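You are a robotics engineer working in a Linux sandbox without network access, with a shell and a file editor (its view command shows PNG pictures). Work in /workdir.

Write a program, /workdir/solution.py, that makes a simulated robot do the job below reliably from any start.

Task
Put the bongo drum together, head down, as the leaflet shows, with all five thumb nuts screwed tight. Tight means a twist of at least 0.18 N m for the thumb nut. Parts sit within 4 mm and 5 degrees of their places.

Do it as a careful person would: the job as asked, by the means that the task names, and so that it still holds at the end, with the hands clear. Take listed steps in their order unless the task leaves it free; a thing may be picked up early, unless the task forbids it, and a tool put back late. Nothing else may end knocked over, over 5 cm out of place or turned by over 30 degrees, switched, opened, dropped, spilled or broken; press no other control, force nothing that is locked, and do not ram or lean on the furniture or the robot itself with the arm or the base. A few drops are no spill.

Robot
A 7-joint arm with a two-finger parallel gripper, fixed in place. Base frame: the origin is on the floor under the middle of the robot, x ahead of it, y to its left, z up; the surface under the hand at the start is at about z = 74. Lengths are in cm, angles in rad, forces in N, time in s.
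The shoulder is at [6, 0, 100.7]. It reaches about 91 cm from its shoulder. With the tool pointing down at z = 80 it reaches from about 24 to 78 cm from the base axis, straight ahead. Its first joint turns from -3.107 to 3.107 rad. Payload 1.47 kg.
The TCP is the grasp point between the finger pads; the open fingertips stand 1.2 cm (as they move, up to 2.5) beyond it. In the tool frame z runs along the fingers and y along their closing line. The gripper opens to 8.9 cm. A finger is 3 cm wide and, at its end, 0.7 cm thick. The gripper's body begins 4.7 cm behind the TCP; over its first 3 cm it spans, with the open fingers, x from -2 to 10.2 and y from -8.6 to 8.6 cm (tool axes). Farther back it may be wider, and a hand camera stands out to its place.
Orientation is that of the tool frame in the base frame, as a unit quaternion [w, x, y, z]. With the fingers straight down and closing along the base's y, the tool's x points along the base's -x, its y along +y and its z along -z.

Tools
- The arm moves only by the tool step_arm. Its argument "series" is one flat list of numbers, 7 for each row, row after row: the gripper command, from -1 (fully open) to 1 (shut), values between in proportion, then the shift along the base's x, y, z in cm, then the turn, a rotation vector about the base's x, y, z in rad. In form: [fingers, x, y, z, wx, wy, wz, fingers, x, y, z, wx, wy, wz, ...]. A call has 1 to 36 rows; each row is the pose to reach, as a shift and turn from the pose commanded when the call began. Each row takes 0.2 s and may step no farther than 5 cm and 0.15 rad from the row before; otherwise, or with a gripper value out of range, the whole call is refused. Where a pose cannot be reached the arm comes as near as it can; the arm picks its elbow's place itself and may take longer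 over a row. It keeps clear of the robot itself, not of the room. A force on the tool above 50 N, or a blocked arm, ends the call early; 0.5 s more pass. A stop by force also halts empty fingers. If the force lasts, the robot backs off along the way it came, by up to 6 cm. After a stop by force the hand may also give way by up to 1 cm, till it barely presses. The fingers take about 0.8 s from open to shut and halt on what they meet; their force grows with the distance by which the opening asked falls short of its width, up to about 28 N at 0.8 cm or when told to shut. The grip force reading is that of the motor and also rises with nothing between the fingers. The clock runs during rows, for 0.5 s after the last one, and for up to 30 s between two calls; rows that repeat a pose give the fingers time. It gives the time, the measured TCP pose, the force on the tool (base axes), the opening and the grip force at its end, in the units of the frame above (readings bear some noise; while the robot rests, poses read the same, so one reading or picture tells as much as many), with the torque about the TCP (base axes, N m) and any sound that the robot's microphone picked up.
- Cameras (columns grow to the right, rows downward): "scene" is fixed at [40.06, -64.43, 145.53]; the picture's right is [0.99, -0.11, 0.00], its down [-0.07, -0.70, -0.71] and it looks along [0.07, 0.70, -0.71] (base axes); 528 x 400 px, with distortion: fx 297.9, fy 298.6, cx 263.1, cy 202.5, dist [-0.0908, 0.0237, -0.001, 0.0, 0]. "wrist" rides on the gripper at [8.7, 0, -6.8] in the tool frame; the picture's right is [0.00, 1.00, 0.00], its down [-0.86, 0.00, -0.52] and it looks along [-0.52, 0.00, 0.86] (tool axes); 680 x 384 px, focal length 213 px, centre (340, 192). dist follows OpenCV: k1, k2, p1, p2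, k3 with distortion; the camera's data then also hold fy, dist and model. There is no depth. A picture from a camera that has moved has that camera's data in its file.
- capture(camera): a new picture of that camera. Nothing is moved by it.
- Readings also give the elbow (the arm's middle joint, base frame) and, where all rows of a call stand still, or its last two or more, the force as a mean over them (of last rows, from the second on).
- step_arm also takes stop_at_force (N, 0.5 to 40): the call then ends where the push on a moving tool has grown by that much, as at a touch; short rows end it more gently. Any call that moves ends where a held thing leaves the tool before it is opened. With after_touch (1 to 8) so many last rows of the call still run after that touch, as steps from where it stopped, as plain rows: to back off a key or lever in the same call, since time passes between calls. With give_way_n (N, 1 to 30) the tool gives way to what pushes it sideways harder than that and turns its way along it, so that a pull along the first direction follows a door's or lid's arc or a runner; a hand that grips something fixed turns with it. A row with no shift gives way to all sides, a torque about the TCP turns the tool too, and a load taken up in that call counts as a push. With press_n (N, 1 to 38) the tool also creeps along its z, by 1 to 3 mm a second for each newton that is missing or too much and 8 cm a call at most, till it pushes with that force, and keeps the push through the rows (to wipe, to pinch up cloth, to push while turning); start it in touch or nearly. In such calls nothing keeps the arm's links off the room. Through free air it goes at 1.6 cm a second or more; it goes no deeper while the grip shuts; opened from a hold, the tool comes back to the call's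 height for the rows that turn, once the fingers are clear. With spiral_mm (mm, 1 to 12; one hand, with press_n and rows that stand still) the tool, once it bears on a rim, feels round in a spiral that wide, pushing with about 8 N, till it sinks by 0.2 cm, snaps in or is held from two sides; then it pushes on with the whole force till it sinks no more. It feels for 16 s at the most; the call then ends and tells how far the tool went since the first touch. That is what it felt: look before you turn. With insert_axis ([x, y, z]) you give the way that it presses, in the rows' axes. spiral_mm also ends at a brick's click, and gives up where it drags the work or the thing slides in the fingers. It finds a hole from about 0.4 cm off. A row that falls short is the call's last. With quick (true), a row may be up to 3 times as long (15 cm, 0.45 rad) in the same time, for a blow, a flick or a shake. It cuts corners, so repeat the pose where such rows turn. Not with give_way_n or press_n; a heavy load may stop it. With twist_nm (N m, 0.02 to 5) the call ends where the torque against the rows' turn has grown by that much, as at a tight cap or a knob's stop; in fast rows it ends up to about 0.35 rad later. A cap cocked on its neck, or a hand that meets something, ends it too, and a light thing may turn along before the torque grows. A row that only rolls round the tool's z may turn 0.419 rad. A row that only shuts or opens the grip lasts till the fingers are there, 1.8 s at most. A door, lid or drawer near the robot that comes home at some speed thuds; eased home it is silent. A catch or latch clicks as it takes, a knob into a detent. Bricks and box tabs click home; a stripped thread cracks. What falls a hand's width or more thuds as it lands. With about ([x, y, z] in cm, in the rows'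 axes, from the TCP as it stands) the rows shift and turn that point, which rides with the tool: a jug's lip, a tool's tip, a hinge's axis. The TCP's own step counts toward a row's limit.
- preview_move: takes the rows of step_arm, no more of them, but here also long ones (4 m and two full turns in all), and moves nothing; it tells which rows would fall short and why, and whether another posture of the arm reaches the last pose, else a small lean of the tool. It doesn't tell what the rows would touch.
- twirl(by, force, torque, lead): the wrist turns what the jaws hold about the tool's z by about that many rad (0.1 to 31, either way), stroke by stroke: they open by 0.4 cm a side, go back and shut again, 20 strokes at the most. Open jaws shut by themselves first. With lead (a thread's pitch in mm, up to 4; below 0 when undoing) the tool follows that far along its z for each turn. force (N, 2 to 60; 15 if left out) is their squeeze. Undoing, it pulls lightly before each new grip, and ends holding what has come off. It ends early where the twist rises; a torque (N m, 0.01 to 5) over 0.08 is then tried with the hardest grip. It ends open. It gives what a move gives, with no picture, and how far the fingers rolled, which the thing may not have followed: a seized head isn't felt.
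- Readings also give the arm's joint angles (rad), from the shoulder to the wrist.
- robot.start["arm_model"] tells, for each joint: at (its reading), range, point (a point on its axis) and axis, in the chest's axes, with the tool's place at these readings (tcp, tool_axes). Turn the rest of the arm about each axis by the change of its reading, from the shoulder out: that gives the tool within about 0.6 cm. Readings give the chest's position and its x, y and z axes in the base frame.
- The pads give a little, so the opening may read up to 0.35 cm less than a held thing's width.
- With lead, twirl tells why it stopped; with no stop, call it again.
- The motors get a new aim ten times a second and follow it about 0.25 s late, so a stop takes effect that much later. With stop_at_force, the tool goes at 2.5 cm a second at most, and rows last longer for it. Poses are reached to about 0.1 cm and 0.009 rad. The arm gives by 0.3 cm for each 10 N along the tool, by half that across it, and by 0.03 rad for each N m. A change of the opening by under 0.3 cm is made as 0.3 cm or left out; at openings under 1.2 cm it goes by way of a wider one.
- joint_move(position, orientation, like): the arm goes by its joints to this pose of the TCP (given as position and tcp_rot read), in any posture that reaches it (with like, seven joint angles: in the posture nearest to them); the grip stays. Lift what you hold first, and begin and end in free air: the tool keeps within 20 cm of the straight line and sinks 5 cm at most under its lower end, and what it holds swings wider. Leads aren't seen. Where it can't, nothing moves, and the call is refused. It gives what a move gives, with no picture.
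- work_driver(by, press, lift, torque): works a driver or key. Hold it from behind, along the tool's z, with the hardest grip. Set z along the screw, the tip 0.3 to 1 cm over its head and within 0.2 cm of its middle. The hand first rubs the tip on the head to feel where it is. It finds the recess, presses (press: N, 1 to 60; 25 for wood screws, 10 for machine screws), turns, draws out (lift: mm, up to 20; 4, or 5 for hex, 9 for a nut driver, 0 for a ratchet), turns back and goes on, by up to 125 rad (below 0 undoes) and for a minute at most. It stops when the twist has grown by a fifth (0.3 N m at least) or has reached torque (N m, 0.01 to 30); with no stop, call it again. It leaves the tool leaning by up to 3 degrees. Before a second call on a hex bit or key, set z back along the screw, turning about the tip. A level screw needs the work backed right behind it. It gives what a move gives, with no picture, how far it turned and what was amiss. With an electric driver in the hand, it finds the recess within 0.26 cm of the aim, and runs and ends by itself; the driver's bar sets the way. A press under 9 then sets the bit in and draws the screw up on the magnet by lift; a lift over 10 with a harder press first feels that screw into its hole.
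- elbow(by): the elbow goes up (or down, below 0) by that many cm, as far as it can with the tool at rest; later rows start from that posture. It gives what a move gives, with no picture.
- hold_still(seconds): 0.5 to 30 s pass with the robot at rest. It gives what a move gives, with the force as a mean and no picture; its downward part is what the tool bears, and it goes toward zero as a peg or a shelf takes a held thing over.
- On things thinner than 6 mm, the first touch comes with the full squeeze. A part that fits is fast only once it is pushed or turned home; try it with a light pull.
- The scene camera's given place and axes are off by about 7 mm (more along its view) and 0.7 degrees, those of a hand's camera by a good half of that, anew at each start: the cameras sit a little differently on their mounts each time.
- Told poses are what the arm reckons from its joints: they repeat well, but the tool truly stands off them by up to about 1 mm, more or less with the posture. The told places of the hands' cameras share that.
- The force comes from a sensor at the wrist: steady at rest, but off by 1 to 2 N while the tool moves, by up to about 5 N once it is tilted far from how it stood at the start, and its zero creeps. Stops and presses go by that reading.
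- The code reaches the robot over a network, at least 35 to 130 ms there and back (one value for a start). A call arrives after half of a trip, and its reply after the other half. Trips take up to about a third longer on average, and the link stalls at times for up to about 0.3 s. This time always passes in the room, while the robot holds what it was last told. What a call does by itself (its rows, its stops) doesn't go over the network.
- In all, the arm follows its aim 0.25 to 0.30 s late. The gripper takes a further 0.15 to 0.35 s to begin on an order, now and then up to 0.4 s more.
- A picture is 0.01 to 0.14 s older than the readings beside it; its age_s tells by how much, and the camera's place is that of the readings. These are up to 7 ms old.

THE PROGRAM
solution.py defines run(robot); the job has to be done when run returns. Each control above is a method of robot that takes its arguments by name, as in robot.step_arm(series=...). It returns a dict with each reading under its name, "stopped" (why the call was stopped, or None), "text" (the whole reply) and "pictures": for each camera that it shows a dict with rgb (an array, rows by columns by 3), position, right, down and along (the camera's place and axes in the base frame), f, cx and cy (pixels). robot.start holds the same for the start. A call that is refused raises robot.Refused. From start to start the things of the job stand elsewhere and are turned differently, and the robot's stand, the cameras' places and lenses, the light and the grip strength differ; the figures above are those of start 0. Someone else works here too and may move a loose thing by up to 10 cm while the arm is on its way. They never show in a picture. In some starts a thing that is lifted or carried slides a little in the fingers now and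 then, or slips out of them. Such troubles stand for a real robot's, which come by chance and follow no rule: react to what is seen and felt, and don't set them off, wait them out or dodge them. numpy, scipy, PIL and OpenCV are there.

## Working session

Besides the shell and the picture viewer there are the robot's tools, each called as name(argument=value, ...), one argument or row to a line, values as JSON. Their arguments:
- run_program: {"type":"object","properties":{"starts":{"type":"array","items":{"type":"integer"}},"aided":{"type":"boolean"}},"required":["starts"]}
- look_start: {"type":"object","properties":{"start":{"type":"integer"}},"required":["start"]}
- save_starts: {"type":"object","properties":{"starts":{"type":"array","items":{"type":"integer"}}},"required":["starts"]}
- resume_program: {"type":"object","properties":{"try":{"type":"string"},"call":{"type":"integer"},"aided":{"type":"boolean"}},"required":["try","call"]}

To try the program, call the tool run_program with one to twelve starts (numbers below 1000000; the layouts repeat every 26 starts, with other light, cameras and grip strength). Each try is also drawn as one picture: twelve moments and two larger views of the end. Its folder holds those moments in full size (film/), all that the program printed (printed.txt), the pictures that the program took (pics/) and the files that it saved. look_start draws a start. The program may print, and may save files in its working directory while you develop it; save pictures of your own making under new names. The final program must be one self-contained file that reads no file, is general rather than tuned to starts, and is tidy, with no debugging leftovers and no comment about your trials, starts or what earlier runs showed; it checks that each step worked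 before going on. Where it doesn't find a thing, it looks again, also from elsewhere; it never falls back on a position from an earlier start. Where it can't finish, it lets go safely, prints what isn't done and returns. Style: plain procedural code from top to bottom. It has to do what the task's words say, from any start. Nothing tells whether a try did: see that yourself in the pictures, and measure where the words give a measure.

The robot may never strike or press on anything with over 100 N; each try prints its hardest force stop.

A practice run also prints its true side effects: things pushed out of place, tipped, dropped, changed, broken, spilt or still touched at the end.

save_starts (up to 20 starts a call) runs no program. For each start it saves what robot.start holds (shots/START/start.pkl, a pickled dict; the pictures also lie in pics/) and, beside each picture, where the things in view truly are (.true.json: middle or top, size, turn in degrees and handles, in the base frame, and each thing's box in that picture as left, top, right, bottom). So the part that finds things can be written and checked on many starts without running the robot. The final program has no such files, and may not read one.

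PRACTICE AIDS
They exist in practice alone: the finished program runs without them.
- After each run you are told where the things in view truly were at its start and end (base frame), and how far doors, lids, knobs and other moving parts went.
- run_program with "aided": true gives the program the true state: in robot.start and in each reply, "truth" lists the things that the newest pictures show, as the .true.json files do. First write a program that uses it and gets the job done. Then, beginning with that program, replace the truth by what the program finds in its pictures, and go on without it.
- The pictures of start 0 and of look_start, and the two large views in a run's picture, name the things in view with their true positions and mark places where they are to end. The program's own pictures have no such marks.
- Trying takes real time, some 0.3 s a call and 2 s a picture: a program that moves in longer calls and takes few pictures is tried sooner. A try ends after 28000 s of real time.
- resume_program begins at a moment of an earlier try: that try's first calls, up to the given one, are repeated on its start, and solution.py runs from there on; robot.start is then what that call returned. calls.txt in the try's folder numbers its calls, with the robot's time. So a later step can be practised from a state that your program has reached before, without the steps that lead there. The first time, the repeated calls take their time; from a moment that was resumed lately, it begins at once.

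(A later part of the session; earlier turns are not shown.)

```bash
cd /workdir && cat src/40_vision.py src/50_plan.py
```

```text
# ---------------------------------------------------------------- seeing

def make_view(picture):
    axes = np.transpose([picture["right"], picture["down"], picture["along"]])
    rgb = cv2.GaussianBlur(picture["rgb"].astype(np.float32), (0, 0), 0.6)
    view = SimpleNamespace(
        told=pose(picture["position"], Rotation.from_matrix(axes).as_rotvec()),
        f=picture["f"], middle=np.array([picture["cx"], picture["cy"]]), rgb=np.rint(rgb).astype(np.uint8),
        slopes=[cv2.Scharr(rgb, -1, *way).astype(np.int16) for way in ((1, 0), (0, 1))],
        open=np.zeros(rgb.shape[:2], np.float32))
    view.open[3:-3, 3:-3] = 1
    for block in hand_blocks(job.width):
        blank(view, placed(job.tool, block_points(block, 2.0)))
    return view


def blank(view, points):
    """Marks the area that some points span as hidden in a view."""
    pixels, local = project(view, points)
    if np.any(local[:, 2] > 1.5):
        hull = cv2.convexHull(pixels[local[:, 2] > 1.5].astype(np.int32))
        cv2.fillConvexPoly(view.open, hull, 0)
        cv2.polylines(view.open, [hull], True, 0, 5 if job.hoop else 25)


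def blank_part(view, part):
    for x, y, inner, outer, top in SOLIDS[part.kind]:
        for start in np.arange(0, 2 * np.pi, 0.3):
            blank(view, placed(part.pose, [(x, y, z) + radius * heading(angle) for z in (0, top)
                                           for radius in (inner, outer) for angle in (start, start + 0.3)]))


def look():
    return make_view(job.robot.capture(camera="wrist")["pictures"]["wrist"])


def camera_of(view):
    return view.told @ job.mount


def project(view, points):
    """Pixels of points, and the points in the camera's frame."""
    local = placed(np.linalg.inv(camera_of(view)), points)
    pixels = view.middle + view.f * local[..., :2] / np.maximum(local[..., 2:], 0.05)
    return np.where(local[..., 2:] > 1, pixels, -99), local


def sample(image, pixels, method=cv2.INTER_LINEAR):
    grid = np.atleast_2d(pixels).astype(np.float32).reshape(len(pixels), -1, 2)
    return cv2.remap(image, grid, None, method).astype(np.float32).reshape(pixels.shape[:-1] + image.shape[2:])


def outline(view, edges, where):
    """The edge points that a view shows: their places, pixels and normals in the picture."""
    points = placed(where, edges[:, :3])
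    way, seen_from = edges[:, 3:6] @ where[:3, :3].T, edges[:, 6:9] @ where[:3, :3].T
    sight = camera_of(view)[:3, 3] - points
    sight /= np.linalg.norm(sight, axis=1, keepdims=True)
    aside = np.cross(way, sight)
    spread = np.linalg.norm(aside, axis=1) + 1e-9
    points = points + aside * (edges[:, 9] / spread)[:, None]
    pixels = project(view, points)[0]
    along = project(view, points + 0.01 * way)[0] - pixels
    normals = along[:, ::-1] * (1, -1) / (np.linalg.norm(along, axis=1, keepdims=True) + 1e-9)
    if seen_from.any():
        shown = np.sum(sight * seen_from, 1) > 0.15
    else:
        hull = cv2.convexHull(pixels.astype(np.float32))
        shown = np.array([cv2.pointPolygonTest(hull, pixel, True) < 0.15 for pixel in pixels.tolist()])
    shown &= (spread > 0.3) & (sample(view.open, pixels) > 0.99)
    return points[shown], pixels[shown], normals[shown]


def edge_strength(view, pixels, normals):
    """The picture's slope across and along the expected edges."""
    x, y = (sample(slope, pixels, cv2.INTER_CUBIC) / 32 for slope in view.slopes)
    nx, ny = normals[..., :1], normals[..., 1:]
    return np.linalg.norm(x * nx + y * ny, axis=-1), np.linalg.norm(x * ny - y * nx, axis=-1)


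def edge_offsets(view, pixels, normals, reach):
    """How far along its normal each pixel's edge lies, and how much it is to be trusted."""
    steps = np.arange(-reach - 0.5, reach + 0.6, 0.5)
    across, along = edge_strength(view, pixels[:, None] + steps[:, None] * normals[:, None],
                                  normals[:, None])
    left, top, right = across[:, :-2], across[:, 1:-1], across[:, 2:]
    peaks = (top > left) & (top >= right) & (top > 1.5 * along[:, 1:-1])
    trust = peaks * top ** 2 / (top ** 2 + EDGE_NOISE ** 2)
    best = np.arange(len(pixels)), np.argmax(trust / (1 + (steps[1:-1] / reach) ** 2), axis=1)
    fraction = 0.25 * (left - right)[best] / np.minimum((left - 2 * top + right)[best], -1e-6)
    return steps[1:-1][best[1]] + np.clip(fraction, -0.25, 0.25), trust[best]


def agreement(edges, where, views):
    """How well the views' edges agree with a pose (up to 1), and on how many points."""
    total, count = 0.0, 0
    for view in views:
        _, pixels, normals = outline(view, edges, where)
        if len(pixels):
            across, along = edge_strength(view, pixels, normals)
            total += np.sum((across ** 2 - along ** 2) / (across ** 2 + along ** 2 + EDGE_NOISE ** 2))
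            count += len(pixels)
    return total / (count + 5), count


def fit(parts, views, play, pivot=None, calibrate=False, reaches=(4, 3, 2, 1.5, 1.5), first=0.0):
    """Moves the parts' poses till their edges lie on those in the views. Gives the move, in plays.

    `play` says how far each may be off along and about the axes of `pivot`, or its own, and
    `first` by how many plays to move it first. With `calibrate`, the camera's place on its mount
    is fitted as well.
    """
    plays = np.r_[np.tile(play, len(parts)), np.repeat((1.0, 0.02), 3) * calibrate] + 1e-6
    moved, step = np.zeros(len(plays)), plays * first
    for reach in (*reaches, None):
        moved += step
        frames = [part.pose if pivot is None else pivot for part in parts]
        for part, frame, change in zip(parts, frames, step.reshape(-1, 6)):
            part.pose = frame @ pose(change[:3], change[3:]) @ np.linalg.inv(frame) @ part.pose
        job.mount = job.mount @ pose(step[-6:-3], step[-3:]) if calibrate else job.mount
        if reach is None:
            return moved / plays
        normal, pull = np.diag(plays ** -2.0), -moved * plays ** -2.0
        for index, (part, frame) in enumerate(zip(parts, frames)):
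            columns = np.r_[6 * index:6 * index + 6, -6:0]
            for view in views:
                points, pixels, normals = outline(view, part.edges, part.pose)
                if len(points) < 5:
                    continue
                offsets, trust = edge_offsets(view, pixels, normals, reach)
                local = project(view, points)[1]
                seen = np.c_[normals * view.f, -np.sum(normals * (pixels - view.middle), 1)]
                seen /= local[:, 2:]
                own = seen @ camera_of(view)[:3, :3].T @ frame[:3, :3]
                lever = placed(np.linalg.inv(frame), points)
                slopes = np.c_[own, np.cross(lever, own), -seen, -np.cross(local, seen)]
                weights = trust / (1 + (offsets / (0.4 * reach)) ** 2)
                normal[np.ix_(columns, columns)] += slopes.T * weights @ slopes
                pull[columns] += slopes.T * weights @ offsets
        step = np.linalg.solve(normal, pull)


def fit_widely(part, views, play, pivot=None, tries=200):
    """Fits a part from many first guesses within its play, and keeps the best. Gives its agreement."""
    before, results = part.pose, []
    guesses = np.random.default_rng(0).normal(size=(tries, 12)) * np.linspace(0, 1.5, tries)[:, None]
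    for guess in guesses:
        part.pose = before
        moved = fit([part], views, play, pivot, first=guess)
        score = agreement(part.edges, part.pose, views)[0]
        results.append((score - 0.004 * moved @ moved, score, part.pose))
    _, score, part.pose = max(results, key=lambda result: result[0])
    return score


def votes_for(view, shape, centre, half, cell, floor):
    """A map round `centre` of how well the view shows a part's top circles, or its patch of colour; 0 if unseen."""
    height, radii = CIRCLES[shape]
    border = int(max(radii) / cell) + 2
    ticks = cell * np.arange(-int(half / cell) - border, int(half / cell) + border + 1)
    x, y = np.meshgrid(centre[0] + ticks, centre[1] + ticks)
    pixels, local = project(view, np.dstack([x, y, np.full_like(x, floor + height)]))
    flat = sample(view.rgb, pixels)
    shown = cv2.erode(sample(view.open, pixels), None) * (local[..., 2] < SIGHT)
    if shape in TONES:
        tone = np.log(flat + 5) @ np.float32(TONES[shape])
        patches = cv2.morphologyEx(tone, cv2.MORPH_TOPHAT, np.ones((3 * border, 3 * border)))
        return cv2.GaussianBlur(patches * shown, (0, 0), border / 2.5)[border:-border, border:-border]
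    along_x, along_y = cv2.Scharr(flat, -1, 1, 0) / 32, cv2.Scharr(flat, -1, 0, 1) / 32
    xx, yy, xy = (np.sum(a * b, 2) for a, b in ((along_x, along_x), (along_y, along_y), (along_x, along_y)))
    scale = shown / (xx + yy + (EDGE_NOISE * cell * view.f / np.maximum(local[..., 2], 5)) ** 2)
    x, y = np.meshgrid(*[cell * np.arange(-border, border + 1)] * 2)
    rings = sum(np.exp(-0.5 * ((np.hypot(x, y) - radius) / (0.6 * cell)) ** 2) for radius in radii)
    rings, angles = rings / rings.sum(), 2 * np.arctan2(y, x)
    votes = (cv2.filter2D(scale * (xx - yy), -1, rings * np.cos(angles))
             + cv2.filter2D(scale * 2 * xy, -1, rings * np.sin(angles)))
    share = cv2.filter2D(shown, -1, rings)
    return (votes / np.maximum(share, 0.7))[border:-border, border:-border]


def has_colour(view, kind, spot, floor):
    """Whether a part at a spot has its kind's brightness, redness and yellowness, against the bench round it."""
    (radius, height, around), *limits = TINTS[kind]
    colours = []
    for circle in (rim(radius, floor + height, at=spot), rim(around, floor, at=spot)):
        pixels = project(view, circle[:, :3])[0]
        pixels = pixels[sample(view.open, pixels) > 0.99]
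        if len(pixels) < 4:
            return False
        colours.append(np.log(np.median(sample(view.rgb, pixels), 0) + 5))
    red, green, blue = colours[0] - colours[1]
    return all(low < value < high for value, (low, high) in zip((green, red - green, green - blue), limits))


def sightings(view, kind, centre, half, floor=BENCH):
    """The places within `half` of `centre` where a view shows a part of this kind."""
    cell = 0.125 if RADIUS[kind] < 2 else 0.25
    half = cell * int(half / cell)
    votes = votes_for(view, kind, centre, half, cell, floor)
    found = []
    for row, column in np.argwhere((votes == cv2.dilate(votes, np.ones((15, 15)))) & (votes > LEAST_VOTE[kind])):
        spot = centre[:2] + cell * np.array([column, row]) - half
        if has_colour(view, kind, spot, floor):
            found.append(SimpleNamespace(view=view, spot=spot, vote=votes[row, column]))
    return found


def new_part(shape, where):
    return SimpleNamespace(kind=shape.split()[-1], shape=shape, pose=where, edges=EDGES[shape],
                           lug=None, seat=None, rounds=0)


def spot_parts(kind, views, floor=BENCH):
    """The parts of a kind on which two views or more agree, the surest first."""
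    seen = []
    for view in views:
        camera = camera_of(view)
        seen += sightings(view, kind, camera[:3, 3] + 20 * camera[:3, 2], 45, floor)
    parts = []
    while seen:
        spots = np.array([one.spot for one in seen])
        together = np.linalg.norm(spots[:, None] - spots, axis=2) < (1.8 if RADIUS[kind] < 2 else 3.0)
        support = together @ np.array([one.vote ** 3 for one in seen])
        group = together[np.argmax(support)]
        if group.sum() > 1:
            parts.append(new_part(kind, pose((*spots[group].mean(0), floor))))
            parts[-1].seen = [one for one, inside in zip(seen, group) if inside]
            parts[-1].support = support.max()
        seen = [one for one, inside in zip(seen, group) if not inside]
    return parts


def calibrate_roughly(parts):
    """Fits the camera's place on its mount so that the views agree on where the parts are."""
    marks = [(index, one.view, project(one.view, (*one.spot, BENCH + CIRCLES[part.kind][0]))[0])
             for index, part in enumerate(parts) for one in part.seen]
    tops = np.array([part.pose[:3, 3] + (0, 0, CIRCLES[part.kind][0]) for part in parts])

    def misses(values):
        job.mount = pose(values[:3], 0.02 * values[3:6])
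        tops[:, :2] = values[6:].reshape(-1, 2)
        return np.concatenate([values[:6]] + [project(view, tops[index])[0] - pixel
                                              for index, view, pixel in marks])

    misses(least_squares(misses, np.r_[np.zeros(6), tops[:, :2].ravel()], loss="soft_l1", f_scale=0.5).x)
    for part, top in zip(parts, tops):
        part.pose[:2, 3] = top[:2]


def turn_to_lugs(part, views):
    """Finds which way the lugs of the hoop, or the eyes of the ring, point."""
    turns = [part.pose @ spun(angle) for angle in np.arange(-PITCH_ANGLE / 2, PITCH_ANGLE / 2, 0.015)]
    part.pose = max(turns, key=lambda where: agreement(part.edges, where, views)[0])


# ---------------------------------------------------------------- planning

def everything(but=None):
    return [part for part in [job.hoop] + job.fitted + job.loose if part is not but]


def on_stud(lug):
    """The small parts on a stud, from the bottom up."""
    return [part for part in job.fitted if part.lug == lug]


def footprint(shape, where):
    """Points all over a part's underside."""
    return placed(where, np.vstack([rim(radius, 0, at=(x, y))[:, :3] for x, y, inner, outer, _ in SOLIDS[shape]
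                                    for radius in np.arange(outer, inner, -0.9)]))


def clearance(points, parts):
    """The least distance from the points to the parts, which count as reaching down to the bench."""
    least = 10.0
    for part in parts:
        x, y, inner, outer, top = np.transpose(SOLIDS[part.shape])
        local = placed(np.linalg.inv(part.pose), points)
        local = local[(local[:, 2] < top.max() + 4) & (np.hypot(*local.T[:2]) < RADIUS[part.shape] + 4)]
        radius = np.hypot(local[:, :1] - x, local[:, 1:2] - y)
        aside = np.maximum(np.maximum(inner - radius, radius - outer), 0)
        least = np.min(np.hypot(aside, np.maximum(local[:, 2:] - top, 0)), initial=least)
    return least


def beyond_job(points):
    """How far each point lies outside the area that the job's parts take up."""
    return np.max(points[:, :2] @ job.area[:, :2].T + job.area[:, 2], axis=1)


def choose(tools, opening, obstacles, straight, lift, load, room=0.2):
    """The best of some poses, with the hand at least `room` cm clear of everything; or None.

    Also gives the pose, `lift` cm higher, from which to come down to it, upright for the last
    `straight` cm. `load` holds the points of a part that goes that way with the hand.
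    """
    hand = np.vstack([block_points(block, 0.7) for block in hand_blocks(opening) + list(CAMERA_BODY)]
                     + [block_points(block, 1.5) for block in WRIST_BODY])
    costs = {}
    for index, tool in enumerate(tools):
        points = placed(tool, hand)
        if abs(roll_of(tool)) > 2.65 or clearance(points[::17], obstacles) < room:
            continue
        gap = clearance(points, obstacles)
        if gap > room:
            straying = np.max(beyond_job(points) - 0.45 * (points[:, 2] - BENCH))
            costs[index] = (1 / min(gap, 3) + 0.2 * max(straying, 0) + 0.03 * roll_of(tool) ** 2
                            + 0.004 * abs(range_of(tool[:3, 3]) - 45) + 2 * max(bearing_of(tool[:3, 3]) - 1.75, 0))
    for tool in (tools[index] for index in sorted(costs, key=costs.get)):
        near = shifted(tool, z=straight)
        above = None if posture(near, tool) is None else within_reach(shifted(tool, z=lift))
        if above is None or posture(above, near, tool) is None:
            continue
        points = np.vstack([placed(near, hand), load + (0, 0, straight)])
        if all(clearance(points + share * (above - near)[:3, 3], obstacles) > 0.15
               for share in (0.2, 0.4, 0.6, 0.8)):
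            return tool, above
    return None


def grip_on(shape, azimuth, side, lean, offset):
    """A tool pose in the part's frame, with the fingers closing along a radius, `offset` cm aside of it."""
    radius, height, thickness, slope, _ = GRIPS[shape]
    spot = pose((radius, 0, height + (1.5 * np.sign(lean) - offset) * np.sin(lean)), (0, -slope, 0))
    return (spun(azimuth) @ spot @ hand_down((0, 0, 0), side * np.pi / 2, lean)
            @ pose((offset, 0, -fingertip(thickness))))


def plan_grip(part):
    """A grip on a part, as upright as its place allows, and the pose from which to come down."""
    lift, load = CARRY - part.pose[2, 3], footprint(part.shape, part.pose)
    leans = LEANS.get(part.shape, ANY_LEAN)
    slants = [(lean, 0.0) for lean in leans]
    if part.kind in SMALL:
        azimuths = (-np.pi / 2, np.pi / 2) if "standing" in part.shape else np.arange(0, 2 * np.pi, 0.13)
        ways = [(azimuth, 1) for azimuth in azimuths]
        # A leaning finger takes it with its lower corner; in a tight place, with any part of its end.
        slants = [(lean, np.clip(lean / 0.4, -1.5, 1.5)) for lean in leans]
        spare = SOLIDS[part.shape][0][4] - GRIPS[part.shape][1] - 0.35
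        slants += [(lean, offset) for lean, offset in product(ANY_LEAN, (0, 0.6, -0.6, 1.2, -1.2))
                   if (1.5 * np.sign(lean) - offset) * np.sin(lean) < spare]
    elif part.kind == "hoop":
        nearest = min(range(5), key=lambda k: range_of(placed(part.pose, (*LUGS[k], 0))))
        ways, lift, load = [(nearest * PITCH_ANGLE, side) for side in np.arange(0, 4, 0.25)], 9.0, load[:0]
    else:
        step = PITCH_ANGLE if part.kind == "ring" else PITCH_ANGLE / 8
        ways = [(azimuth, side) for azimuth in np.arange(step / 2, 2 * np.pi, step) for side in (-1, 1)]
    for room, slant in product((0.6, 0.2), slants):
        grips = [part.pose @ grip_on(part.shape, *way, *slant) for way in ways]
        plan = choose(grips, GRIPS[part.shape][4], everything(but=part), 4.0, lift, load, room)
        if plan:
            return plan
    raise Trouble(f"there's no way to take the {part.kind}")


def seat_of(kind, lug=None):
    """Where a part belongs, in the hoop's frame."""
    return pose((*(LUGS[lug] if kind in SMALL else (0, 0)), SEAT[kind]))


def tool_for(where):
    """The tool pose that brings the held part to a pose."""
    return where @ np.linalg.inv(job.hold)


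def plan_putting(where, obstacles, straight, load=np.zeros((0, 3)), room=0.2):
    """As choose(), for bringing the held part to a pose, in any turn that comes to the same."""
    kind = job.held.kind
    step = {"head": 0.025, "ring": PITCH_ANGLE}.get(kind, 0.13)
    tools = [tool_for(where @ spun(angle)) for angle in np.arange(0, 2 * np.pi - 0.01, step)]
    return choose(tools, GRIPS[kind][2] + 1.2, obstacles, straight, CARRY - where[2, 3], load, room)
```

```bash
cd /workdir && cat src/60_find.py
```

```text
# ---------------------------------------------------------------- finding things

def sweep(distance, bearings, side):
    """Views from an arc round the robot, looking along it to the left (side 1) or right (-1)."""
    rise(CRUISE - 2)
    views = []
    for bearing in np.radians(bearings):
        tool = hand_down(polar(distance, bearing, CRUISE), bearing + side * np.pi / 2)
        if posture(tool) is not None:
            cross(tool)
            views.append(look())
    return views


def bench_views(distance):
    bearings = np.degrees(bearing_of(job.hoop.pose[:3, 3])) + np.arange(-80, 61, 20)
    return sweep(distance, bearings, 1) + sweep(distance + 6, bearings[::-1] + 10, -1)


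def views_round(spot, count):
    """Views from over a spot, with the camera on different sides of it."""
    rise()
    rolls = np.linspace(-np.pi, np.pi, 2 * count + 1)[1::2] * (1 if roll_of(job.tool) < 0 else -1)
    views = []
    for roll in np.clip(rolls, -2.4, 2.4):
        tool = within_reach(rolled((*spot[:2], OVER), roll))
        if tool is not None:
            cross(tool)
            views.append(look())
    return views


def near_views(part, views):
    return [view for view in views if np.linalg.norm(view.told[:3, 3] - part.pose[:3, 3]) < 50]


def survey():
    """Finds the parts, and with them the camera's true place on the hand."""
    job.mount = np.eye(4)
    views = []
    for distance in (46, 36, 54):
        views += sweep(distance, range(-100, 101, 25), 1) + sweep(distance + 8, range(90, -61, -25), -1)
        hoops = spot_parts("hoop", views)
        if hoops:
            break
    else:
        raise Trouble("the hoop isn't to be seen")
    if bearing_of(hoops[0].pose[:3, 3]) > 1.0:
        swing_elbow_out()
        views += sweep(54, (120, 100), -1)
    views += views_round(hoops[0].pose[:3, 3], 4)
    parts = [part for kind, count in COUNT.items() for part in spot_parts(kind, views)[:count]]
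    calibrate_roughly(parts)
    for _ in range(2):
        for part in parts:
            if part.kind in ("hoop", "ring"):
                turn_to_lugs(part, near_views(part, views))
            if part.kind not in SMALL:
                fit_widely(part, near_views(part, views), NEARBY, tries=30)
        fit(parts, views, LYING, calibrate=True, reaches=(2, 1.5, 1.5, 1.5))
    if parts[0].kind != "hoop" or fit_widely(parts[0], views[-4:], NEARBY) < SURE["hoop"]:
        raise Trouble("the hoop can't be made out")
    job.hoop, *job.loose = parts
    taken = np.vstack([footprint(part.kind, part.pose) for part in parts])
    grid = np.array(list(product(*map(np.arange, taken.min(0)[:2], taken.max(0)[:2], (3, 3)), [BENCH])))
    job.area = ConvexHull(taken[:, :2]).equations
    job.places = [(part.kind, part.pose) for part in job.loose] + [
        ("spacer", pose(spot)) for spot in grid[beyond_job(grid) < -3]]
    job.area = ConvexHull(np.vstack([taken, SHOULDER])[:, :2]).equations
    job.doubtful = job.hoop.pose[:3, 3]


def still_wanted(kind):
    return COUNT[kind] - sum(part.kind == kind for part in job.fitted)


def find_loose(kind, views):
    """What may be parts of a kind on the bench, each fitted to the views. Small ones may stand on edge."""
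    found, sure = spot_parts(kind, views)[:2 * still_wanted(kind)], [job.hoop]
    for part in found:
        if kind == "ring":
            turn_to_lugs(part, near_views(part, views))
        if fit_widely(part, near_views(part, views), NEARBY, tries=30) > 0.8:
            sure.append(part)
    for part in spot_parts("standing " + kind, views) if kind in SMALL else ():
        spot = part.pose[None, :3, 3]
        if beyond_job(spot)[0] < 9 and range_of(spot[0]) > 15 and clearance(spot, sure) > 0.3:
            turns = np.arange(0, 2 * np.pi if kind == "nut" else np.pi, 0.4)
            found.append(max((new_part(part.shape, part.pose @ spun(turn)) for turn in turns),
                             key=lambda trial: fit_widely(trial, near_views(part, views), STANDING, tries=8)))
    return found


def renew_loose(views):
    """Brings the list of loose parts up to date from fresh views."""
    renewed = []
    for kind in filter(still_wanted, SEAT):
        known, found = [part for part in job.loose if part.kind == kind], find_loose(kind, views)
        for part in known + found:
            part.score, count = agreement(part.edges, part.pose, near_views(part, views))
            if any(part is other for other in known) and (count < len(part.edges) or part.score > SURE[part.shape] / 2):
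                part.score = max(part.score, SURE[part.shape])
        kept = []
        for part in sorted(known + found, key=lambda part: -part.score):
            if part.score >= SURE[part.shape] and all(np.linalg.norm((part.pose - other.pose)[:2, 3]) > 1.8 for other in kept):
                kept.append(part)
        renewed += kept[:still_wanted(kind)]
    job.loose = renewed


def next_loose(kind):
    """The loose part of a kind that has most room round it; looked for if none is known."""
    for distance in (46, 58, 34, None):
        parts = [part for part in job.loose if part.kind == kind]
        if parts:
            return max(parts, key=lambda part: (
                part.shape == kind, clearance(placed(part.pose, [(0, 0, 0.5)]), everything(but=part))))
        if distance:
            renew_loose(bench_views(distance))
    raise Trouble(f"no loose {kind} is to be seen")


def confirm(part):
    """Measures a part in a new picture. Seen at a slant, the boss of a nut shows if it is upside down."""
    before, views = part.pose, [look()]
    play = STANDING if "standing" in part.shape else (0.3, 0.3, 0, 0, 0, 0.02)
    score = fit_widely(part, views, play, tries=30)
    if part.shape == "nut" and job.tool[2, 0] < 0.35:
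        other = new_part("upturned nut", before)
        upturned = fit_widely(other, views, play, tries=30)
        if upturned > score - 0.08:
            score, part.shape, part.pose, part.edges = upturned, other.shape, other.pose, other.edges
    if score < SURE[part.shape] or np.linalg.norm((part.pose - before)[:3, 3]) > 1.0:
        job.loose = [other for other in job.loose if other is not part]
        raise Trouble(f"the {part.kind} isn't where it was")


def move_drum(hoop_pose):
    job.hoop.pose = hoop_pose
    for part in job.fitted:
        part.pose = hoop_pose @ part.seat


def drum_edges():
    """The edges by which the drum, as far as it's built, is measured; in the hoop's frame."""
    if still_wanted("shell"):
        return np.vstack([STUDS, POSTS_OUTLINE, rim(9.41, 1.32)] + [rim(7.2, 0.6)] * still_wanted("head"))
    if still_wanted("ring"):
        return np.vstack([STUDS, STUDS, POSTS_OUTLINE])
    edges = [edges_at(part.seat, RING_BODY) for part in job.fitted if part.kind == "ring"]
    for lug in range(5):
        parts, turn = on_stud(lug), spun(lug * PITCH_ANGLE)
        if parts:
            edges.append(edges_at(parts[-1].seat, SEATED_EDGES[parts[-1].kind]))
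        else:
            edges.append(edges_at(shifted(turn, z=SEAT["ring"]), EYE))
        if len(parts) < 2:
            edges += [edges_at(turn, rod(0.39, 14.4 + 0.9 * len(parts), 16.4))] * 2
    return np.vstack(edges)


def fit_drum(views, play, tries=100):
    """Fits the drum's place to some views. Gives their agreement with it."""
    job.hoop.edges = drum_edges()
    score = fit_widely(job.hoop, views, (play, play, 0, 0, 0, play / 10), tries=tries)
    move_drum(job.hoop.pose)
    return score


def measure_drum():
    """Measures the drum's place from all round, after a search if it has gone. Gives the views."""
    views, before = views_round(job.hoop.pose[:3, 3], 3), job.hoop.pose
    if fit_drum(views, 0.6) > 0.62 or fit_drum(views, 1.5, 300) > SURE["hoop"]:
        return views
    move_drum(before)
    top = max([job.hoop] + [part for part in job.fitted if part.kind not in SMALL], key=lambda part: part.pose[2, 3])
    kind, floor = top.kind, top.pose[2, 3]
    for distance in (46, 58, 34):
        views += bench_views(distance)
        for found in spot_parts(kind, views, floor)[:2]:
            job.hoop.pose = shifted(before, *(found.pose - before)[:2, 3])
            close = views_round(job.hoop.pose[:3, 3], 3)
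            turn_to_lugs(job.hoop, close)
            if fit_drum(close, 0.6) > SURE["hoop"]:
                return close
    move_drum(before)
    raise Trouble("the drum isn't to be seen")


def review(part, views):
    """Looks for a part on its seat, and then counts it as fitted, as loose or as lost."""
    job.fitted = [other for other in job.fitted if other is not part]
    seat = seat_of(part.kind, part.lug)
    part.pose, part.edges = job.hoop.pose @ part.seat, SEATED_EDGES[part.kind]
    bare = part.kind == "head" and not any(has_colour(view, "head", part.pose[:2, 3], BENCH) for view in views)
    if bare or fit_widely(part, views, SEAT_PLAY.get(part.kind, SEAT_PLAY["any"]), tries=40) < 0.4:
        return f"the {part.kind} isn't on the drum"
    found = np.linalg.inv(job.hoop.pose) @ part.pose
    miss = (found - seat)[:3, 3]
    if part.kind not in SMALL and (np.linalg.norm(miss) > 0.35 or found[2, 2] < np.cos(0.06)):
        job.loose.append(part)
        return f"the {part.kind} doesn't sit right"
    job.fitted.append(part)
    part.seat = seat if part.kind in SMALL else found
    if part.kind == "nut" and miss[2] > 0.3:
        part.seat, part.rounds = shifted(seat, z=miss[2]), 0
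    return None


def inspect():
    """Measures the drum, and checks the uppermost parts on it. Gives the views."""
    views = measure_drum()
    job.doubtful = job.hoop.pose[:3, 3]
    uppermost = [on_stud(lug)[-1] for lug in range(5) if on_stud(lug)] or job.fitted[-1:]
    if any(np.linalg.norm((part.pose - job.hoop.pose)[:2, 3]) < 8 for part in job.loose):
        uppermost = []
    faults = []
    for part in uppermost:
        fault = review(part, views)
        if fault and part.kind in SMALL:
            fault = review(part, views_round(placed(job.hoop.pose, part.seat[:3, 3]), 2))
        faults += [fault] * bool(fault)
    if faults:
        raise Trouble(", and ".join(faults))
    return views
```

```bash
cd /workdir && cat src/70_work.py
```

```text
# ---------------------------------------------------------------- handling

def feel_down(goal, force=4.0):
    """Goes gently to a pose below, or till something is touched. Gives the height left over."""
    move(goal, pace=0.5, stop_at_force=force)
    return job.tool[2, 3] - goal[2, 3]


def close_on(part):
    """Comes down on a part and shuts the fingers on it."""
    job.doubtful = part.pose[:3, 3]
    grip, above = plan_grip(part)
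    shape, (_, _, thickness, _, opening) = part.shape, GRIPS[part.shape]
    rise()
    set_fingers(opening)
    cross(above, grip)
    grip = np.linalg.inv(part.pose) @ grip
    if part.kind not in SMALL:
        confirm(part)
    travel(shifted(part.pose @ grip, z=4.0), stop_at_force=8)
    confirm(part)
    if part.shape != shape:
        return close_on(part)
    move(shifted(part.pose @ grip, z=3.0))
    if feel_down(part.pose @ grip) > 0.3:
        raise Trouble(f"the fingers met something over the {part.kind}")
    set_fingers(0)
    if not thickness - 0.4 < job.width < thickness + 0.6:
        set_fingers(opening)
        raise Trouble(f"the fingers missed the {part.kind}")
    job.held, job.hold, part.width = part, np.linalg.inv(job.tool) @ part.pose, job.width
    job.loose = [other for other in job.loose if other is not part]
    if part.kind in SMALL:
        job.hold[1, 3] = 0


def check_hold():
    """Measures how the held part sits in the fingers. Gives the view of what lies beyond it."""
    part, view, pivot = job.held, look(), job.tool @ pose((0, 0, 2))
    part.pose, part.edges = job.tool @ job.hold, EDGES[part.shape]
    if part.kind not in SMALL:
        fit_widely(part, [view], (0.3, 0.1, 0.4, 0.05, 0.05, 0.05), pivot)
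    elif abs(fit([part], [view], (0.3, 0.01, 0.03, 0.003, 0.03, 0.003), pivot, reaches=(8, 6, 4, 3, 2, 1.5))[0]) > 0.9:
        # So large a shift in the picture means that it has slid towards the fingertips.
        part.pose = job.tool @ job.hold
        fit_widely(part, [view], (0.03, 0.01, 0.4, 0.003, 0.03, 0.003), pivot, tries=40)
    job.hold = np.linalg.inv(job.tool) @ part.pose
    blank_part(view, part)
    return view


def take(part):
    close_on(part)
    move(shifted(job.tool, z=4.0), pace=1.5)
    if part.shape == part.kind:
        check_hold()


def let_go():
    part, job.held = job.held, None
    set_fingers(GRIPS[part.kind][2] + 1.2)


def carry(tool, above):
    """Lifts the held part over the studs, and carries it to the upper of two poses."""
    go_up(CARRY - placed(job.tool, underside())[:, 2].min(), pace=3.0)
    cross(above, tool)


def set_down():
    """Puts the held part on a clear place in easy reach, within the area where the parts lay."""
    part = job.held
    places = [where for kind, where in job.places if part.kind in SMALL or kind == part.kind]
    room = [clearance(footprint(part.kind, where), everything()) for where in places]
    costs = [0.2 * abs(range_of(where[:3, 3]) - 48) + 8 * max(bearing_of(where[:3, 3]) - 1.5, 0)
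             + 0.03 * np.linalg.norm((where - job.tool)[:3, 3]) - min(gap, 7) for where, gap in zip(places, room)]
    plans = (plan_putting(places[index], everything(), 4.0, footprint(part.kind, places[index]), room=0.7)
             for index in np.argsort(costs)[:100] if room[index] > 0.15)
    plan = next(filter(None, plans), None)
    if plan is None:
        raise Trouble(f"there's no clear place for the {part.kind}")
    where = plan[0] @ job.hold
    carry(*plan)
    if part.kind not in SMALL:
        check_hold()
    travel(tool_for(shifted(where, z=4.0)), stop_at_force=5)
    if feel_down(tool_for(shifted(where, z=-0.6)), 3.0) > (1.3 if part.kind in SMALL else 2.0):
        job.places = [place for place in job.places if np.linalg.norm((place[1] - where)[:3, 3]) > 3.5]
        raise Trouble(f"something lies where the {part.kind} was to be put down")
    part.pose = shifted(where, *(job.tool @ job.hold - where)[:2, 3])
    job.loose.append(part)
    let_go()
    rise()


def roll_over(part):
    """Puts the held part down rolled towards its proper stance, by up to a quarter turn, and looks at it."""
    lean = np.arcsin(job.tool[2, 0])
    rolls = np.clip(LEAN_RANGE - lean, -1.62, 1.62)
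    lean += rolls[int(job.hold[1, 1] > 0)] if part.shape == "standing nut" else max(rolls, key=abs)
    middle = placed(job.hold, (0, 0, SOLIDS[part.shape][0][4] / 2))
    upright = np.linalg.inv(hand_down((0, 0, 0), 0, lean))
    height = max((middle - (x, 0, fingertip(job.width))) @ upright[:3, 2] for x in (-1.5, 1.5))
    job.hold = shifted(upright, *(middle - height * upright[:3, 2]))
    set_down()
    job.loose.pop()
    renew_loose(views_round(part.pose[:3, 3], 4))


def fetch(kind):
    """Takes a loose part. A small one has to lie the right way up, and sit squarely in the upright hand."""
    part = next_loose(kind)
    for _ in range(9):
        take(part)
        if part.shape != kind:
            roll_over(part)
            part = next_loose(kind)
        elif kind in SMALL and (job.hold[2, 2] > -np.cos(0.07) or abs(job.hold[0, 3]) > 0.3):
            set_down()
        else:
            return part
    raise Trouble(f"the {kind} can't be taken upright")


def pull_hoop_near():
    """Slides the hoop by its nearest lug, as far as the upright hand needs to reach every stud."""
    lugs = placed(job.hoop.pose, [(*lug, 0) for lug in LUGS])
    if max(map(range_of, lugs)) < STUD_REACH:
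        return
    inward = bearing_of(job.hoop.pose[:3, 3]) + np.pi
    pulls = [distance * heading(inward + angle)
             for distance in np.arange(0.5, 16, 0.25) for angle in np.arange(-0.6, 0.61, 0.15)]
    pulls = [pull for pull in pulls if max(map(range_of, lugs + pull)) < STUD_REACH - 0.4]
    pull = min(pulls, key=lambda pull: np.linalg.norm(pull)
               + 3 / (clearance(footprint("hoop", shifted(job.hoop.pose, *pull)), job.loose) + 0.3))
    close_on(job.hoop)
    before = job.tool
    move(shifted(before, *pull), pace=0.4, stop_at_force=20)
    move_drum(shifted(job.hoop.pose, *(job.tool - before)[:2, 3]))
    let_go()
    measure_drum()


def height_over(seat):
    """How far the held part is above a seat."""
    return (job.tool @ job.hold - job.hoop.pose @ seat)[2, 3]


def line_up(seat, height, play=0.02):
    """Looks at the held part and the drum, then brings the part to a height straight over its seat."""
    view = check_hold()
    fit_drum([view], play, tries=30 if job.held.kind in SMALL else 1)
    score, count = agreement(job.hoop.edges, job.hoop.pose, [view])
    if score < 0.3 and count > 30:
        raise Trouble("the drum isn't where it was")
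    move(tool_for(shifted(job.hoop.pose @ seat, z=height)))


def lower_onto(seat, leeway):
    """Lowers the held part to within `leeway` of its seat. Where it lands too high, aims anew, then feels round."""
    for miss in range(4):
        feel_down(tool_for(shifted(job.hoop.pose @ seat, z=-0.35)), 3.0 + miss)
        if height_over(seat) > leeway and miss > 0:
            run_rows([np.zeros(6)] * 2, press_n=8, spiral_mm=2 + miss, insert_axis=[0, 0, -1])
            feel_down(shifted(job.tool, z=-height_over(seat) - 0.35), 5.0)
        if height_over(seat) < leeway:
            return
        move(shifted(job.tool, z=0.6))
        line_up(seat, height_over(seat), play=0.2)
    raise Trouble(f"the {job.held.kind} doesn't go onto its seat")


def bring(kind, lug=None):
    """Fetches a part and lines it up over its seat, just over the tips of the studs."""
    part = fetch(kind)
    part.lug, part.seat = lug, seat_of(kind, lug)
    plan = plan_putting(job.hoop.pose @ part.seat, [new_part("lugs", job.hoop.pose)], STUD_TIP + 1.0 - SEAT[kind])
    if plan is None:
        raise Trouble(f"there's no way to bring the {kind} to its seat")
    part.seat = np.linalg.inv(job.hoop.pose) @ plan[0] @ job.hold
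    carry(*plan)
    line_up(part.seat, STUD_TIP + 0.9 - SEAT[kind])
    if kind not in ("head", "shell"):
        line_up(part.seat, STUD_TIP + 0.4 - SEAT[kind])
    return part


def add_to_drum(part):
    job.fitted.append(part)
    move_drum(job.hoop.pose)


def screw_tight(nut):
    """Turns the nut between the fingers till the twist has risen to TIGHT; in the second round, till it stays."""
    for _ in range(4):
        reply = note(job.robot.twirl(by=31, force=15, torque=TIGHT, lead=THREAD_LEAD))
        if job.width < GRIPS["nut"][2] + 0.3:
            raise Trouble("the nut isn't between the fingers")
        if "torque" in (reply["stopped"] or "") and (nut.rounds == 0 or reply["fingers rolled"] < 1.2):
            nut.seat, nut.rounds = seat_of("nut", nut.lug), nut.rounds + 1
            set_fingers(GRIPS["nut"][4])
            return
    raise Trouble("the nut doesn't get tight")


# ---------------------------------------------------------------- the steps

def fit_big_part(kind):
    pull_hoop_near()
    part = bring(kind)
    if kind != "ring":
        if feel_down(tool_for(shifted(job.hoop.pose @ part.seat, z=3.0))) > 0.5:
            raise Trouble(f"the {kind} met something on its way down")
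        line_up(part.seat, 2.4)
    # The finger inside the ring may land on the shell's rim; the ring then slides the rest of the way.
    lower_onto(part.seat, 1.15 if kind == "ring" else 0.3)
    let_go()
    add_to_drum(part)
    go_up(max(OVER - job.tool[2, 3], 4.0), pace=2.0)


def fit_spacer(lug):
    part = bring("spacer", lug)
    lower_onto(part.seat, 0.3)
    let_go()
    add_to_drum(part)


def fit_nut(lug):
    part = bring("nut", lug)
    part.seat = shifted(part.seat, z=THREAD_TOP - SEAT["nut"])
    lower_onto(part.seat, 0.4)
    job.held = None
    add_to_drum(part)
    screw_tight(part)


def tighten(lug):
    """Takes hold of a nut that is on its stud, and screws it tight."""
    nut = on_stud(lug)[-1]
    spot = nut.pose[:3, 3] + (0, 0, 0.35 + fingertip(GRIPS["nut"][2]))
    grip = rolled(spot, 0)
    rise()
    set_fingers(GRIPS["nut"][4])
    cross(shifted(grip, z=3.2), grip)
    if fit_drum([look()], 0.2, tries=30) < SURE["hoop"]:
        raise Trouble("the drum isn't where it was")
    grip[:2, 3] = nut.pose[:2, 3]
    move(shifted(grip, z=2.0))
    if feel_down(grip) > 0.3:
        raise Trouble("the fingers met something over the nut")
    screw_tight(nut)


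def steps_left():
    """The leaflet's steps that aren't done yet, in their order: name, function, arguments."""
    steps = [] if job.hoop else [("finding the parts", survey)]
    steps += [(f"fitting the {kind}", fit_big_part, kind) for kind in ("head", "shell", "ring") if still_wanted(kind)]
    steps += [(f"fitting spacer {lug + 1}", fit_spacer, lug) for lug in range(5) if not on_stud(lug)]
    rounds = {part.lug: part.rounds for part in job.fitted if part.kind == "nut"}
    steps += [(f"fitting nut {lug + 1}", tighten if lug in rounds else fit_nut, lug)
              for lug in CROSSWISE if not rounds.get(lug)]
    return steps + [(f"checking nut {lug + 1}", tighten, lug) for lug in CROSSWISE if rounds.get(lug, 0) < 2]


def recover():
    """After a mishap: frees the hand, and takes stock of the drum and the loose parts anew."""
    if job.held:
        set_down()
    if job.hoop:
        set_fingers(max(job.width, 2.0))
        views, close = views_round(job.doubtful, 4), inspect()
        renew_loose(views + close)
        part, job.dropped = job.dropped, None
        if part and part.seat is not None and sum(
                other.kind == part.kind for other in job.loose) < still_wanted(part.kind):
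            review(part, close)


def withdraw():
    """Puts down what is held, if need be right where it is, and takes the hand away."""
    with suppress(Trouble, job.robot.Refused):
        if job.held:
            set_down()
    with suppress(Trouble, job.robot.Refused):
        if job.held:
            feel_down(shifted(job.tool, z=BENCH - job.tool[2, 3]))
            let_go()
    with suppress(Trouble, job.robot.Refused):
        set_fingers(max(job.width, 2.0))
        rise(CRUISE)


def begin(robot):
    job.robot, job.grip, job.elbow_out, job.fitted, job.loose = robot, -1.0, False, [], []
    job.hoop = job.held = job.dropped = None
    note(robot.start)


def run(robot):
    begin(robot)
    mishaps, in_a_row = 0, 0
    while mishaps < 25 and in_a_row < 7:
        try:
            if in_a_row:
                recover()
            if not steps_left():
                break
            _, step, *arguments = steps_left()[0]
            step(*arguments)
            inspect()
            in_a_row = 0
        except (Trouble, robot.Refused) as trouble:
            print("Trouble:", trouble)
            mishaps, in_a_row = mishaps + 1, in_a_row + 1
    withdraw()
    if steps_left():
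        print("Not done:", ", ".join(step[0] for step in steps_left()))
    else:
        print("The drum is together, and its nuts are tight.")
```

```bash
cd /workdir && cat dev/lg; cat dev/hook.py; dev/lg 019_start0 295 325 200; cat runs/019_start0/printed.txt | tail -30
```

```text
#!/bin/bash
# lg RUN FROM TO : compact log between calls
awk -v a=$2 -v b=$3 '/^[0-9]+ /{n=$1} n>=a&&n<=b' /workdir/runs/$1/out.txt | sed -E 's/ T \[[^]]*\]//; s/step_ //; s/ +/ /g; s/\[ /[/g; s/ \]/]/g; s/\{.stop_at_force.: ([0-9.]*)\}/<\1N>/; s/; the commanded pose is now the measured one//' | cut -c1-${4:-210}


# ================= DEV HOOK (not part of the final program)
import pickle,traceback,time,sys
np.set_printoptions(suppress=True,linewidth=220,precision=2)
_f=open('out.txt','w'); _LOG=[]; _n=[0]; _last=[None]; _depth=[0]; _truth=[]
def _p(*a): print(*a,file=_f,flush=True)
def _v(M): return np.r_[M[:3,3],np.degrees(turn_between(np.eye(4),M))]
def _where():
    return '>'.join(f.name for f in traceback.extract_stack() if f.filename==traceback.extract_stack()[-1].filename and not f.name.startswith('_') and f.name not in('run','<module>','call','run_rows','attempt','<lambda>'))[-30:]
class _R:
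    def __init__(s,r): _last[0]=r.start; s.r=r; s.start=r.start; s.Refused=r.Refused
    def __getattr__(s,name):
        def call(**k):
            _n[0]+=1
            try: r=getattr(s.r,name)(**k)
            except s.r.Refused as e: _p(_n[0],name,'REFUSED',e,np.round(k.get('like',[]),2)); raise
            if name=='capture':
                _LOG.append(dict(n=_n[0],where=_where(),pic=dict(r['pictures'][k['camera']],rgb=cv2.imencode('.jpg',r['pictures'][k['camera']]['rgb'],[cv2.IMWRITE_JPEG_QUALITY,98,cv2.IMWRITE_JPEG_SAMPLING_FACTOR,cv2.IMWRITE_JPEG_SAMPLING_FACTOR_444])[1]),state={a:b for a,b in _last[0].items() if a not in('pictures','truth')},truth=r.get('truth'),mount=job.mount,
                     parts=[(p.kind,p.pose) for p in (everything() if job.hoop else [])],held=(job.held.kind,job.hold) if job.held else None,fits=[],fitted=[(p.kind,p.lug,p.seat) for p in job.fitted]))
                _p(_n[0],'PIC',len(_LOG)-1,_where())
            elif name!='preview_move':
                _last[0]=r
                known={'stopped','t','position','tcp_rot','wrist_force','ft_torque','gripper_width','grip_force','joint angles','elbow','chest position','chest axes','pictures','text','truth','mean force',"joints allow a turn about the tool's z of"}
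                _p(_n[0],name[:5],_where()[-26:],{a:b for a,b in k.items() if a not in('series','position','orientation','like')} or '','t',r['t'],r['position'],'F',r['wrist_force'],'T',r['ft_torque'],'w',r['gripper_width'],'q',np.round(r['joint angles'],2).tolist(),*(('like',np.round(k['like'],2).tolist()) if 'like' in k and np.abs(np.subtract(k['like'],r['joint angles'])).max()>0.3 else ()),(r['stopped'] or '').replace("the force on the tool changed by as much as was asked; the commanded pose now lies on the row's line, as far along as the tool got",'TOUCH')[:200 if name=='twirl' else 140],*(('TEXT',r['text'][-400:]) if k.get('spiral_mm') else ()),{a:b for a,b in r.items() if a not in known and not a.startswith('stopped')} or '')
            return r
        return call
def _logged(f,wide):
    def _g(parts,views,*a,**k):
        P=[parts] if wide else parts; old=[p.pose for p in P]; _depth[0]+=1
        try: out=f(parts,views,*a,**k)
        finally: _depth[0]-=1
        if _depth[0]: return out
        for p,o in list(zip(P,old))[:4 if k.get('calibrate') else 1]:
            if 'standing' in p.shape and len(views)>1 and out<(0.7 if p.kind=='nut' else 0.42): continue
            _p('      fit'+'W'*wide,p.shape,'' if p.lug is None else f'@{p.lug}',len(views),'at',p.pose[:3,3],'tilt',np.degrees(p.pose[:2,2]).round(1),'d',(p.pose-o)[:3,3],np.degrees(turn_between(o,p.pose)).round(1),'agree',np.round(agreement(p.edges,p.pose,views),2),
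               *(('hold',(np.linalg.inv(job.tool)@p.pose)[:3,3]) if p is job.held else ()))
            if _LOG: _LOG[-1]['fits'].append((p.kind,p.pose,p.edges.astype(np.float32)))
        if k.get('calibrate'): _p('      mount',_v(job.mount),[p.kind[0:2] for p in P])
        return out
    return _g
fit=_logged(fit,False); fit_widely=_logged(fit_widely,True)
_tt=time.time()
_Tinit=Trouble.__init__
def _ti(s,*a): _Tinit(s,*a); _p('TROUBLE',*a,_where()); print('at call',_n[0],end=' ')
Trouble.__init__=_ti
def _save(tag):
    S={k:v for k,v in job.__dict__.items() if k not in('robot','reply')}
    for p in (everything() if job.hoop else [])+[p for p in (job.held,job.dropped) if p]: p.__dict__.pop('seen',None)
    pickle.dump(S,open(f'state{_n[0]}.pkl','wb')); _p('=====',tag,'after call',_n[0],'real',int(time.time()-_tt))
for _name in('fit_big_part','fit_spacer','fit_nut','tighten','recover'):
    def _w(f,name):
        def _g(*a): _save((name,)+a); return f(*a)
        return _g
    globals()[_name]=_w(globals()[_name],_name)
_run=run
def run(robot):
    try: (globals().get('_main') or _run)(_R(robot))
    except Exception: print(traceback.format_exc()[-700:])
    finally:
        pickle.dump(_LOG,open('log.pkl','wb'))
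def _resume(robot,path,call):
    begin(robot); S=pickle.loads(path); S.pop('tool'); job.__dict__.update(S); _n[0]=call
295 PIC 92 >measure_drum>views_round>look
296 joint ws_round>cross>move_joints t 566.3 [47.3, 29.76, 96.0] F [-0.1, 0.0, -0.2] w 3.16 q [0.5, 0.14, 0.13, 1.9, -0.02, 1.11, 0.02] 
297 PIC 93 >measure_drum>views_round>look
298 joint ws_round>cross>move_joints t 569.6 [47.29, 29.77, 96.0] F [0.1, -0.1, -0.3] w 3.16 q [0.6, 0.13, 0.03, 1.9, -0.0, 1.1, -2.09] 
299 PIC 94 >measure_drum>views_round>look
 fitW hoop 3 at [47.29 29.77 74.] tilt [0. -0.] d [0. 0.01 0.] [-0. -0. -0.1] agree [0.68 1396.]
 fitW spacer @0 3 at [57.55 28.53 88.06] tilt [0. -0.] d [-0.06 0.03 0.06] [0. 0. -0.] agree [0.72 112.]
 fitW spacer @1 3 at [51.73 39.15 88.06] tilt [0. -0.] d [0.05 -0.04 0.06] [-0. 0. 0.] agree [0.68 90.]
 fitW spacer @2 3 at [39.73 36.84 88.07] tilt [0. -0.] d [0.05 -0.02 0.07] [0. -0. -0.] agree [0.74 98.]
 fitW spacer @3 3 at [38.14 24.82 88.08] tilt [0. -0.] d [-0.05 0.09 0.08] [-0. -0. 0.] agree [0.74 137.]
 fitW spacer @4 3 at [49.27 19.59 88.08] tilt [0. -0.] d [-0.01 0.03 0.08] [-0. -0. -0.] agree [0.74 120.]
===== ('fit_nut', 0) after call 299 real 1236
300 >take>close_on>set_fingers t 575.3 [47.3, 29.76, 95.99] F [0.1, 0.0, -0.3] w 4.36 q [0.6, 0.13, 0.03, 1.9, -0.0, 1.1, -2.09] 
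301 joint close_on>cross>move_joints t 578.4 [47.34, 3.72, 96.0] F [-0.1, -0.1, -0.2] w 4.36 q [0.1, -0.17, -0.02, 2.25, -0.0, 1.06, -0.02] 
302 >take>close_on>travel>move <8N> t 585.3 [47.25, 3.78, 80.79] F [-0.1, 0.0, -0.1] w 4.36 q [0.1, 0.1, -0.01, 2.44, 0.0, 0.6, -0.03] 
303 PIC 95 tch>take>close_on>confirm>look
 fitW nut 1 at [47.29 3.73 74.] tilt [0. -0.] d [-0.02 -0.02 0.] [0. -0. -0.] agree [0.82 78.]
 fitW upturned nut 1 at [47.18 3.7 74.] tilt [0. 0.] d [-0.13 -0.05 0.] [-0. 0. 0.] agree [0.56 102.]
304 g>fetch>take>close_on>move t 586.7 [47.31, 3.8, 79.71] F [0.0, -0.1, -0.2] w 4.36 q [0.11, 0.13, -0.01, 2.44, -0.01, 0.57, -0.02] 
305 ke>close_on>feel_down>move <4.0N> t 588.7 [47.33, 3.68, 76.74] F [0.0, 0.1, -0.1] w 4.36 q [0.1, 0.21, -0.01, 2.45, 0.01, 0.48, -0.04] 
306 >take>close_on>set_fingers t 590.6 [47.33, 3.67, 76.75] F [0.1, -0.1, -0.1] w 2.6 q [0.1, 0.21, -0.01, 2.45, 0.01, 0.48, -0.04] 
307 _nut>bring>fetch>take>move t 592.0 [47.33, 3.69, 80.75] F [0.1, 0.0, -0.8] w 2.6 q [0.1, 0.1, -0.01, 2.44, 0.0, 0.6, -0.03] 
308 PIC 96 ing>fetch>take>check_hold>look
 fit nut 1 at [47.2 3.67 78.01] tilt [-0.4 -0.1] d [-0.1 -0.02 0.01] [0.1 -0.4 0.] agree [0.78 57.] hold [-0.13 0.01 2.74]
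309 nut>bring>carry>go_up>move t 594.1 [47.3, 3.68, 96.05] F [0.0, 0.0, -0.5] w 0.0 q [0.1, -0.17, -0.01, 2.25, 0.0, 1.07, -0.03] stopped in row 7: the held thing left the tool {'heard': 'thud'}
TROUBLE the nut has slipped from the fingers ut>bring>carry>go_up>move>note
===== ('recover',) after call 309 real 1260
310 recover>set_fingers t 595.5 [47.32, 3.69, 96.04] F [0.0, 0.0, -0.4] w 2.0 q [0.1, -0.17, -0.01, 2.25, 0.0, 1.07, -0.03] {'heard': 'thud'}
311 joint ws_round>cross>move_joints t 598.9 [47.31, 3.66, 96.06] F [0.0, 0.1, -0.3] w 2.0 q [0.09, -0.17, -0.01, 2.25, 0.0, 1.07, -2.36] 
312 PIC 97 recover>views_round>look
313 joint ws_round>cross>move_joints t 601.6 [47.32, 3.65, 96.06] F [0.0, 0.0, 0.0] w 2.0 q [0.06, -0.17, 0.02, 2.25, 0.0, 1.07, -0.78] 
314 PIC 98 recover>views_round>look
315 joint ws_round>cross>move_joints t 604.3 [47.32, 3.66, 96.01] F [0.0, -0.1, -0.2] w 2.0 q [0.03, -0.17, 0.06, 2.25, 0.01, 1.06, 0.78] 
316 PIC 99 recover>views_round>look
317 joint ws_round>cross>move_joints t 607.0 [47.32, 3.69, 96.01] F [0.0, 0.0, -0.3] w 2.0 q [0.06, -0.17, 0.02, 2.25, 0.0, 1.06, 2.35] 
318 PIC 100 recover>views_round>look
319 joint ws_round>cross>move_joints t 608.5 [47.29, 29.88, 96.04] F [0.5, -0.1, -0.2] w 2.0 q [0.6, 0.14, 0.03, 1.89, -0.0, 1.11, 2.09] 
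320 PIC 101 >measure_drum>views_round>look
321 joint ws_round>cross>move_joints t 611.8 [47.29, 29.82, 96.03] F [0.0, -0.1, -0.2] w 2.0 q [0.58, 0.14, 0.04, 1.89, -0.01, 1.11, 0.0] 
322 PIC 102 >measure_drum>views_round>look
323 joint ws_round>cross>move_joints t 615.0 [47.28, 29.81, 96.03] F [0.0, -0.1, -0.1] w 2.0 q [0.56, 0.14, 0.07, 1.9, -0.01, 1.11, -2.09] 
324 PIC 103 >measure_drum>views_round>look
 fitW hoop 3 at [47.27 29.79 74.] tilt [0. -0.] d [-0.02 0.02 0.] [-0. -0. -0.2] agree [0.68 1348.]
 fitW spacer @0 3 at [57.55 28.51 88.03] tilt [0. -0.] d [-0.04 0.03 0.03] [0. -0. -0.] agree [0.69 93.]
 fitW spacer @1 3 at [51.7 39.18 88.] tilt [0. -0.] d [0.01 -0.02 -0.] [-0. 0. 0.] agree [0.68 94.]
 fitW spacer @2 3 at [39.66 36.88 88.03] tilt [0. -0.] d [-0.03 -0.03 0.03] [-0. -0. -0.] agree [0.75 113.]
 fitW spacer @3 3 at [38.07 24.85 88.06] tilt [0. -0.] d [-0.08 0.07 0.06] [-0. -0. 0.] agree [0.7 117.]
 fitW spacer @4 3 at [49.22 19.59 88.05] tilt [0. -0.] d [-0. 0.02 0.05] [-0. -0. 0.] agree [0.69 120.]
 fitW nut 7 at [54.91 4.35 74.] tilt [-0. 0.] d [-0.01 0.02 -0.] [-0. -0. -0.] agree [0.91 460.]
 fitW nut 5 at [62.59 -7.28 74.] tilt [0. -0.] d [0.01 0.02 0.] [0. 0. 0.] agree [0.88 233.]
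 fitW nut 7 at [37.45 13.32 74.] tilt [0. -0.] d [0.01 -0.01 -0.] [0. 0. -0.] agree [0.88 315.]
 fitW nut 6 at [25.95 30.27 74.] tilt [-0. 0.] d [-0.03 -0.07 -0.] [-0. -0. -0.] agree [0.8 322.]
 fitW nut @0 3 at [57.65 28.54 88.41] tilt [0. -0.] d [0.07 0.06 -0.49] [-0. 0. 0.] agree [0.16 102.]
===== ('fit_nut', 0) after call 324 real 1294
325 >take>close_on>set_fingers t 627.1 [47.29, 29.8, 96.03] F [0.0, -0.1, -0.2] w 4.4 q [0.56, 0.14, 0.07, 1.9, -0.01, 1.11, -2.09] 
at call 131 Trouble: the spacer isn't where it was
at call 309 Trouble: the nut has slipped from the fingers
at call 548 Trouble: no loose nut is to be seen
at call 663 Trouble: no loose nut is to be seen
at call 778 Trouble: no loose nut is to be seen
at call 893 Trouble: no loose nut is to be seen
at call 1008 Trouble: no loose nut is to be seen
at call 1123 Trouble: no loose nut is to be seen
at call 1238 Trouble: no loose nut is to be seen
Not done: fitting nut 4, checking nut 1, checking nut 3, checking nut 5, checking nut 2, checking nut 4
```

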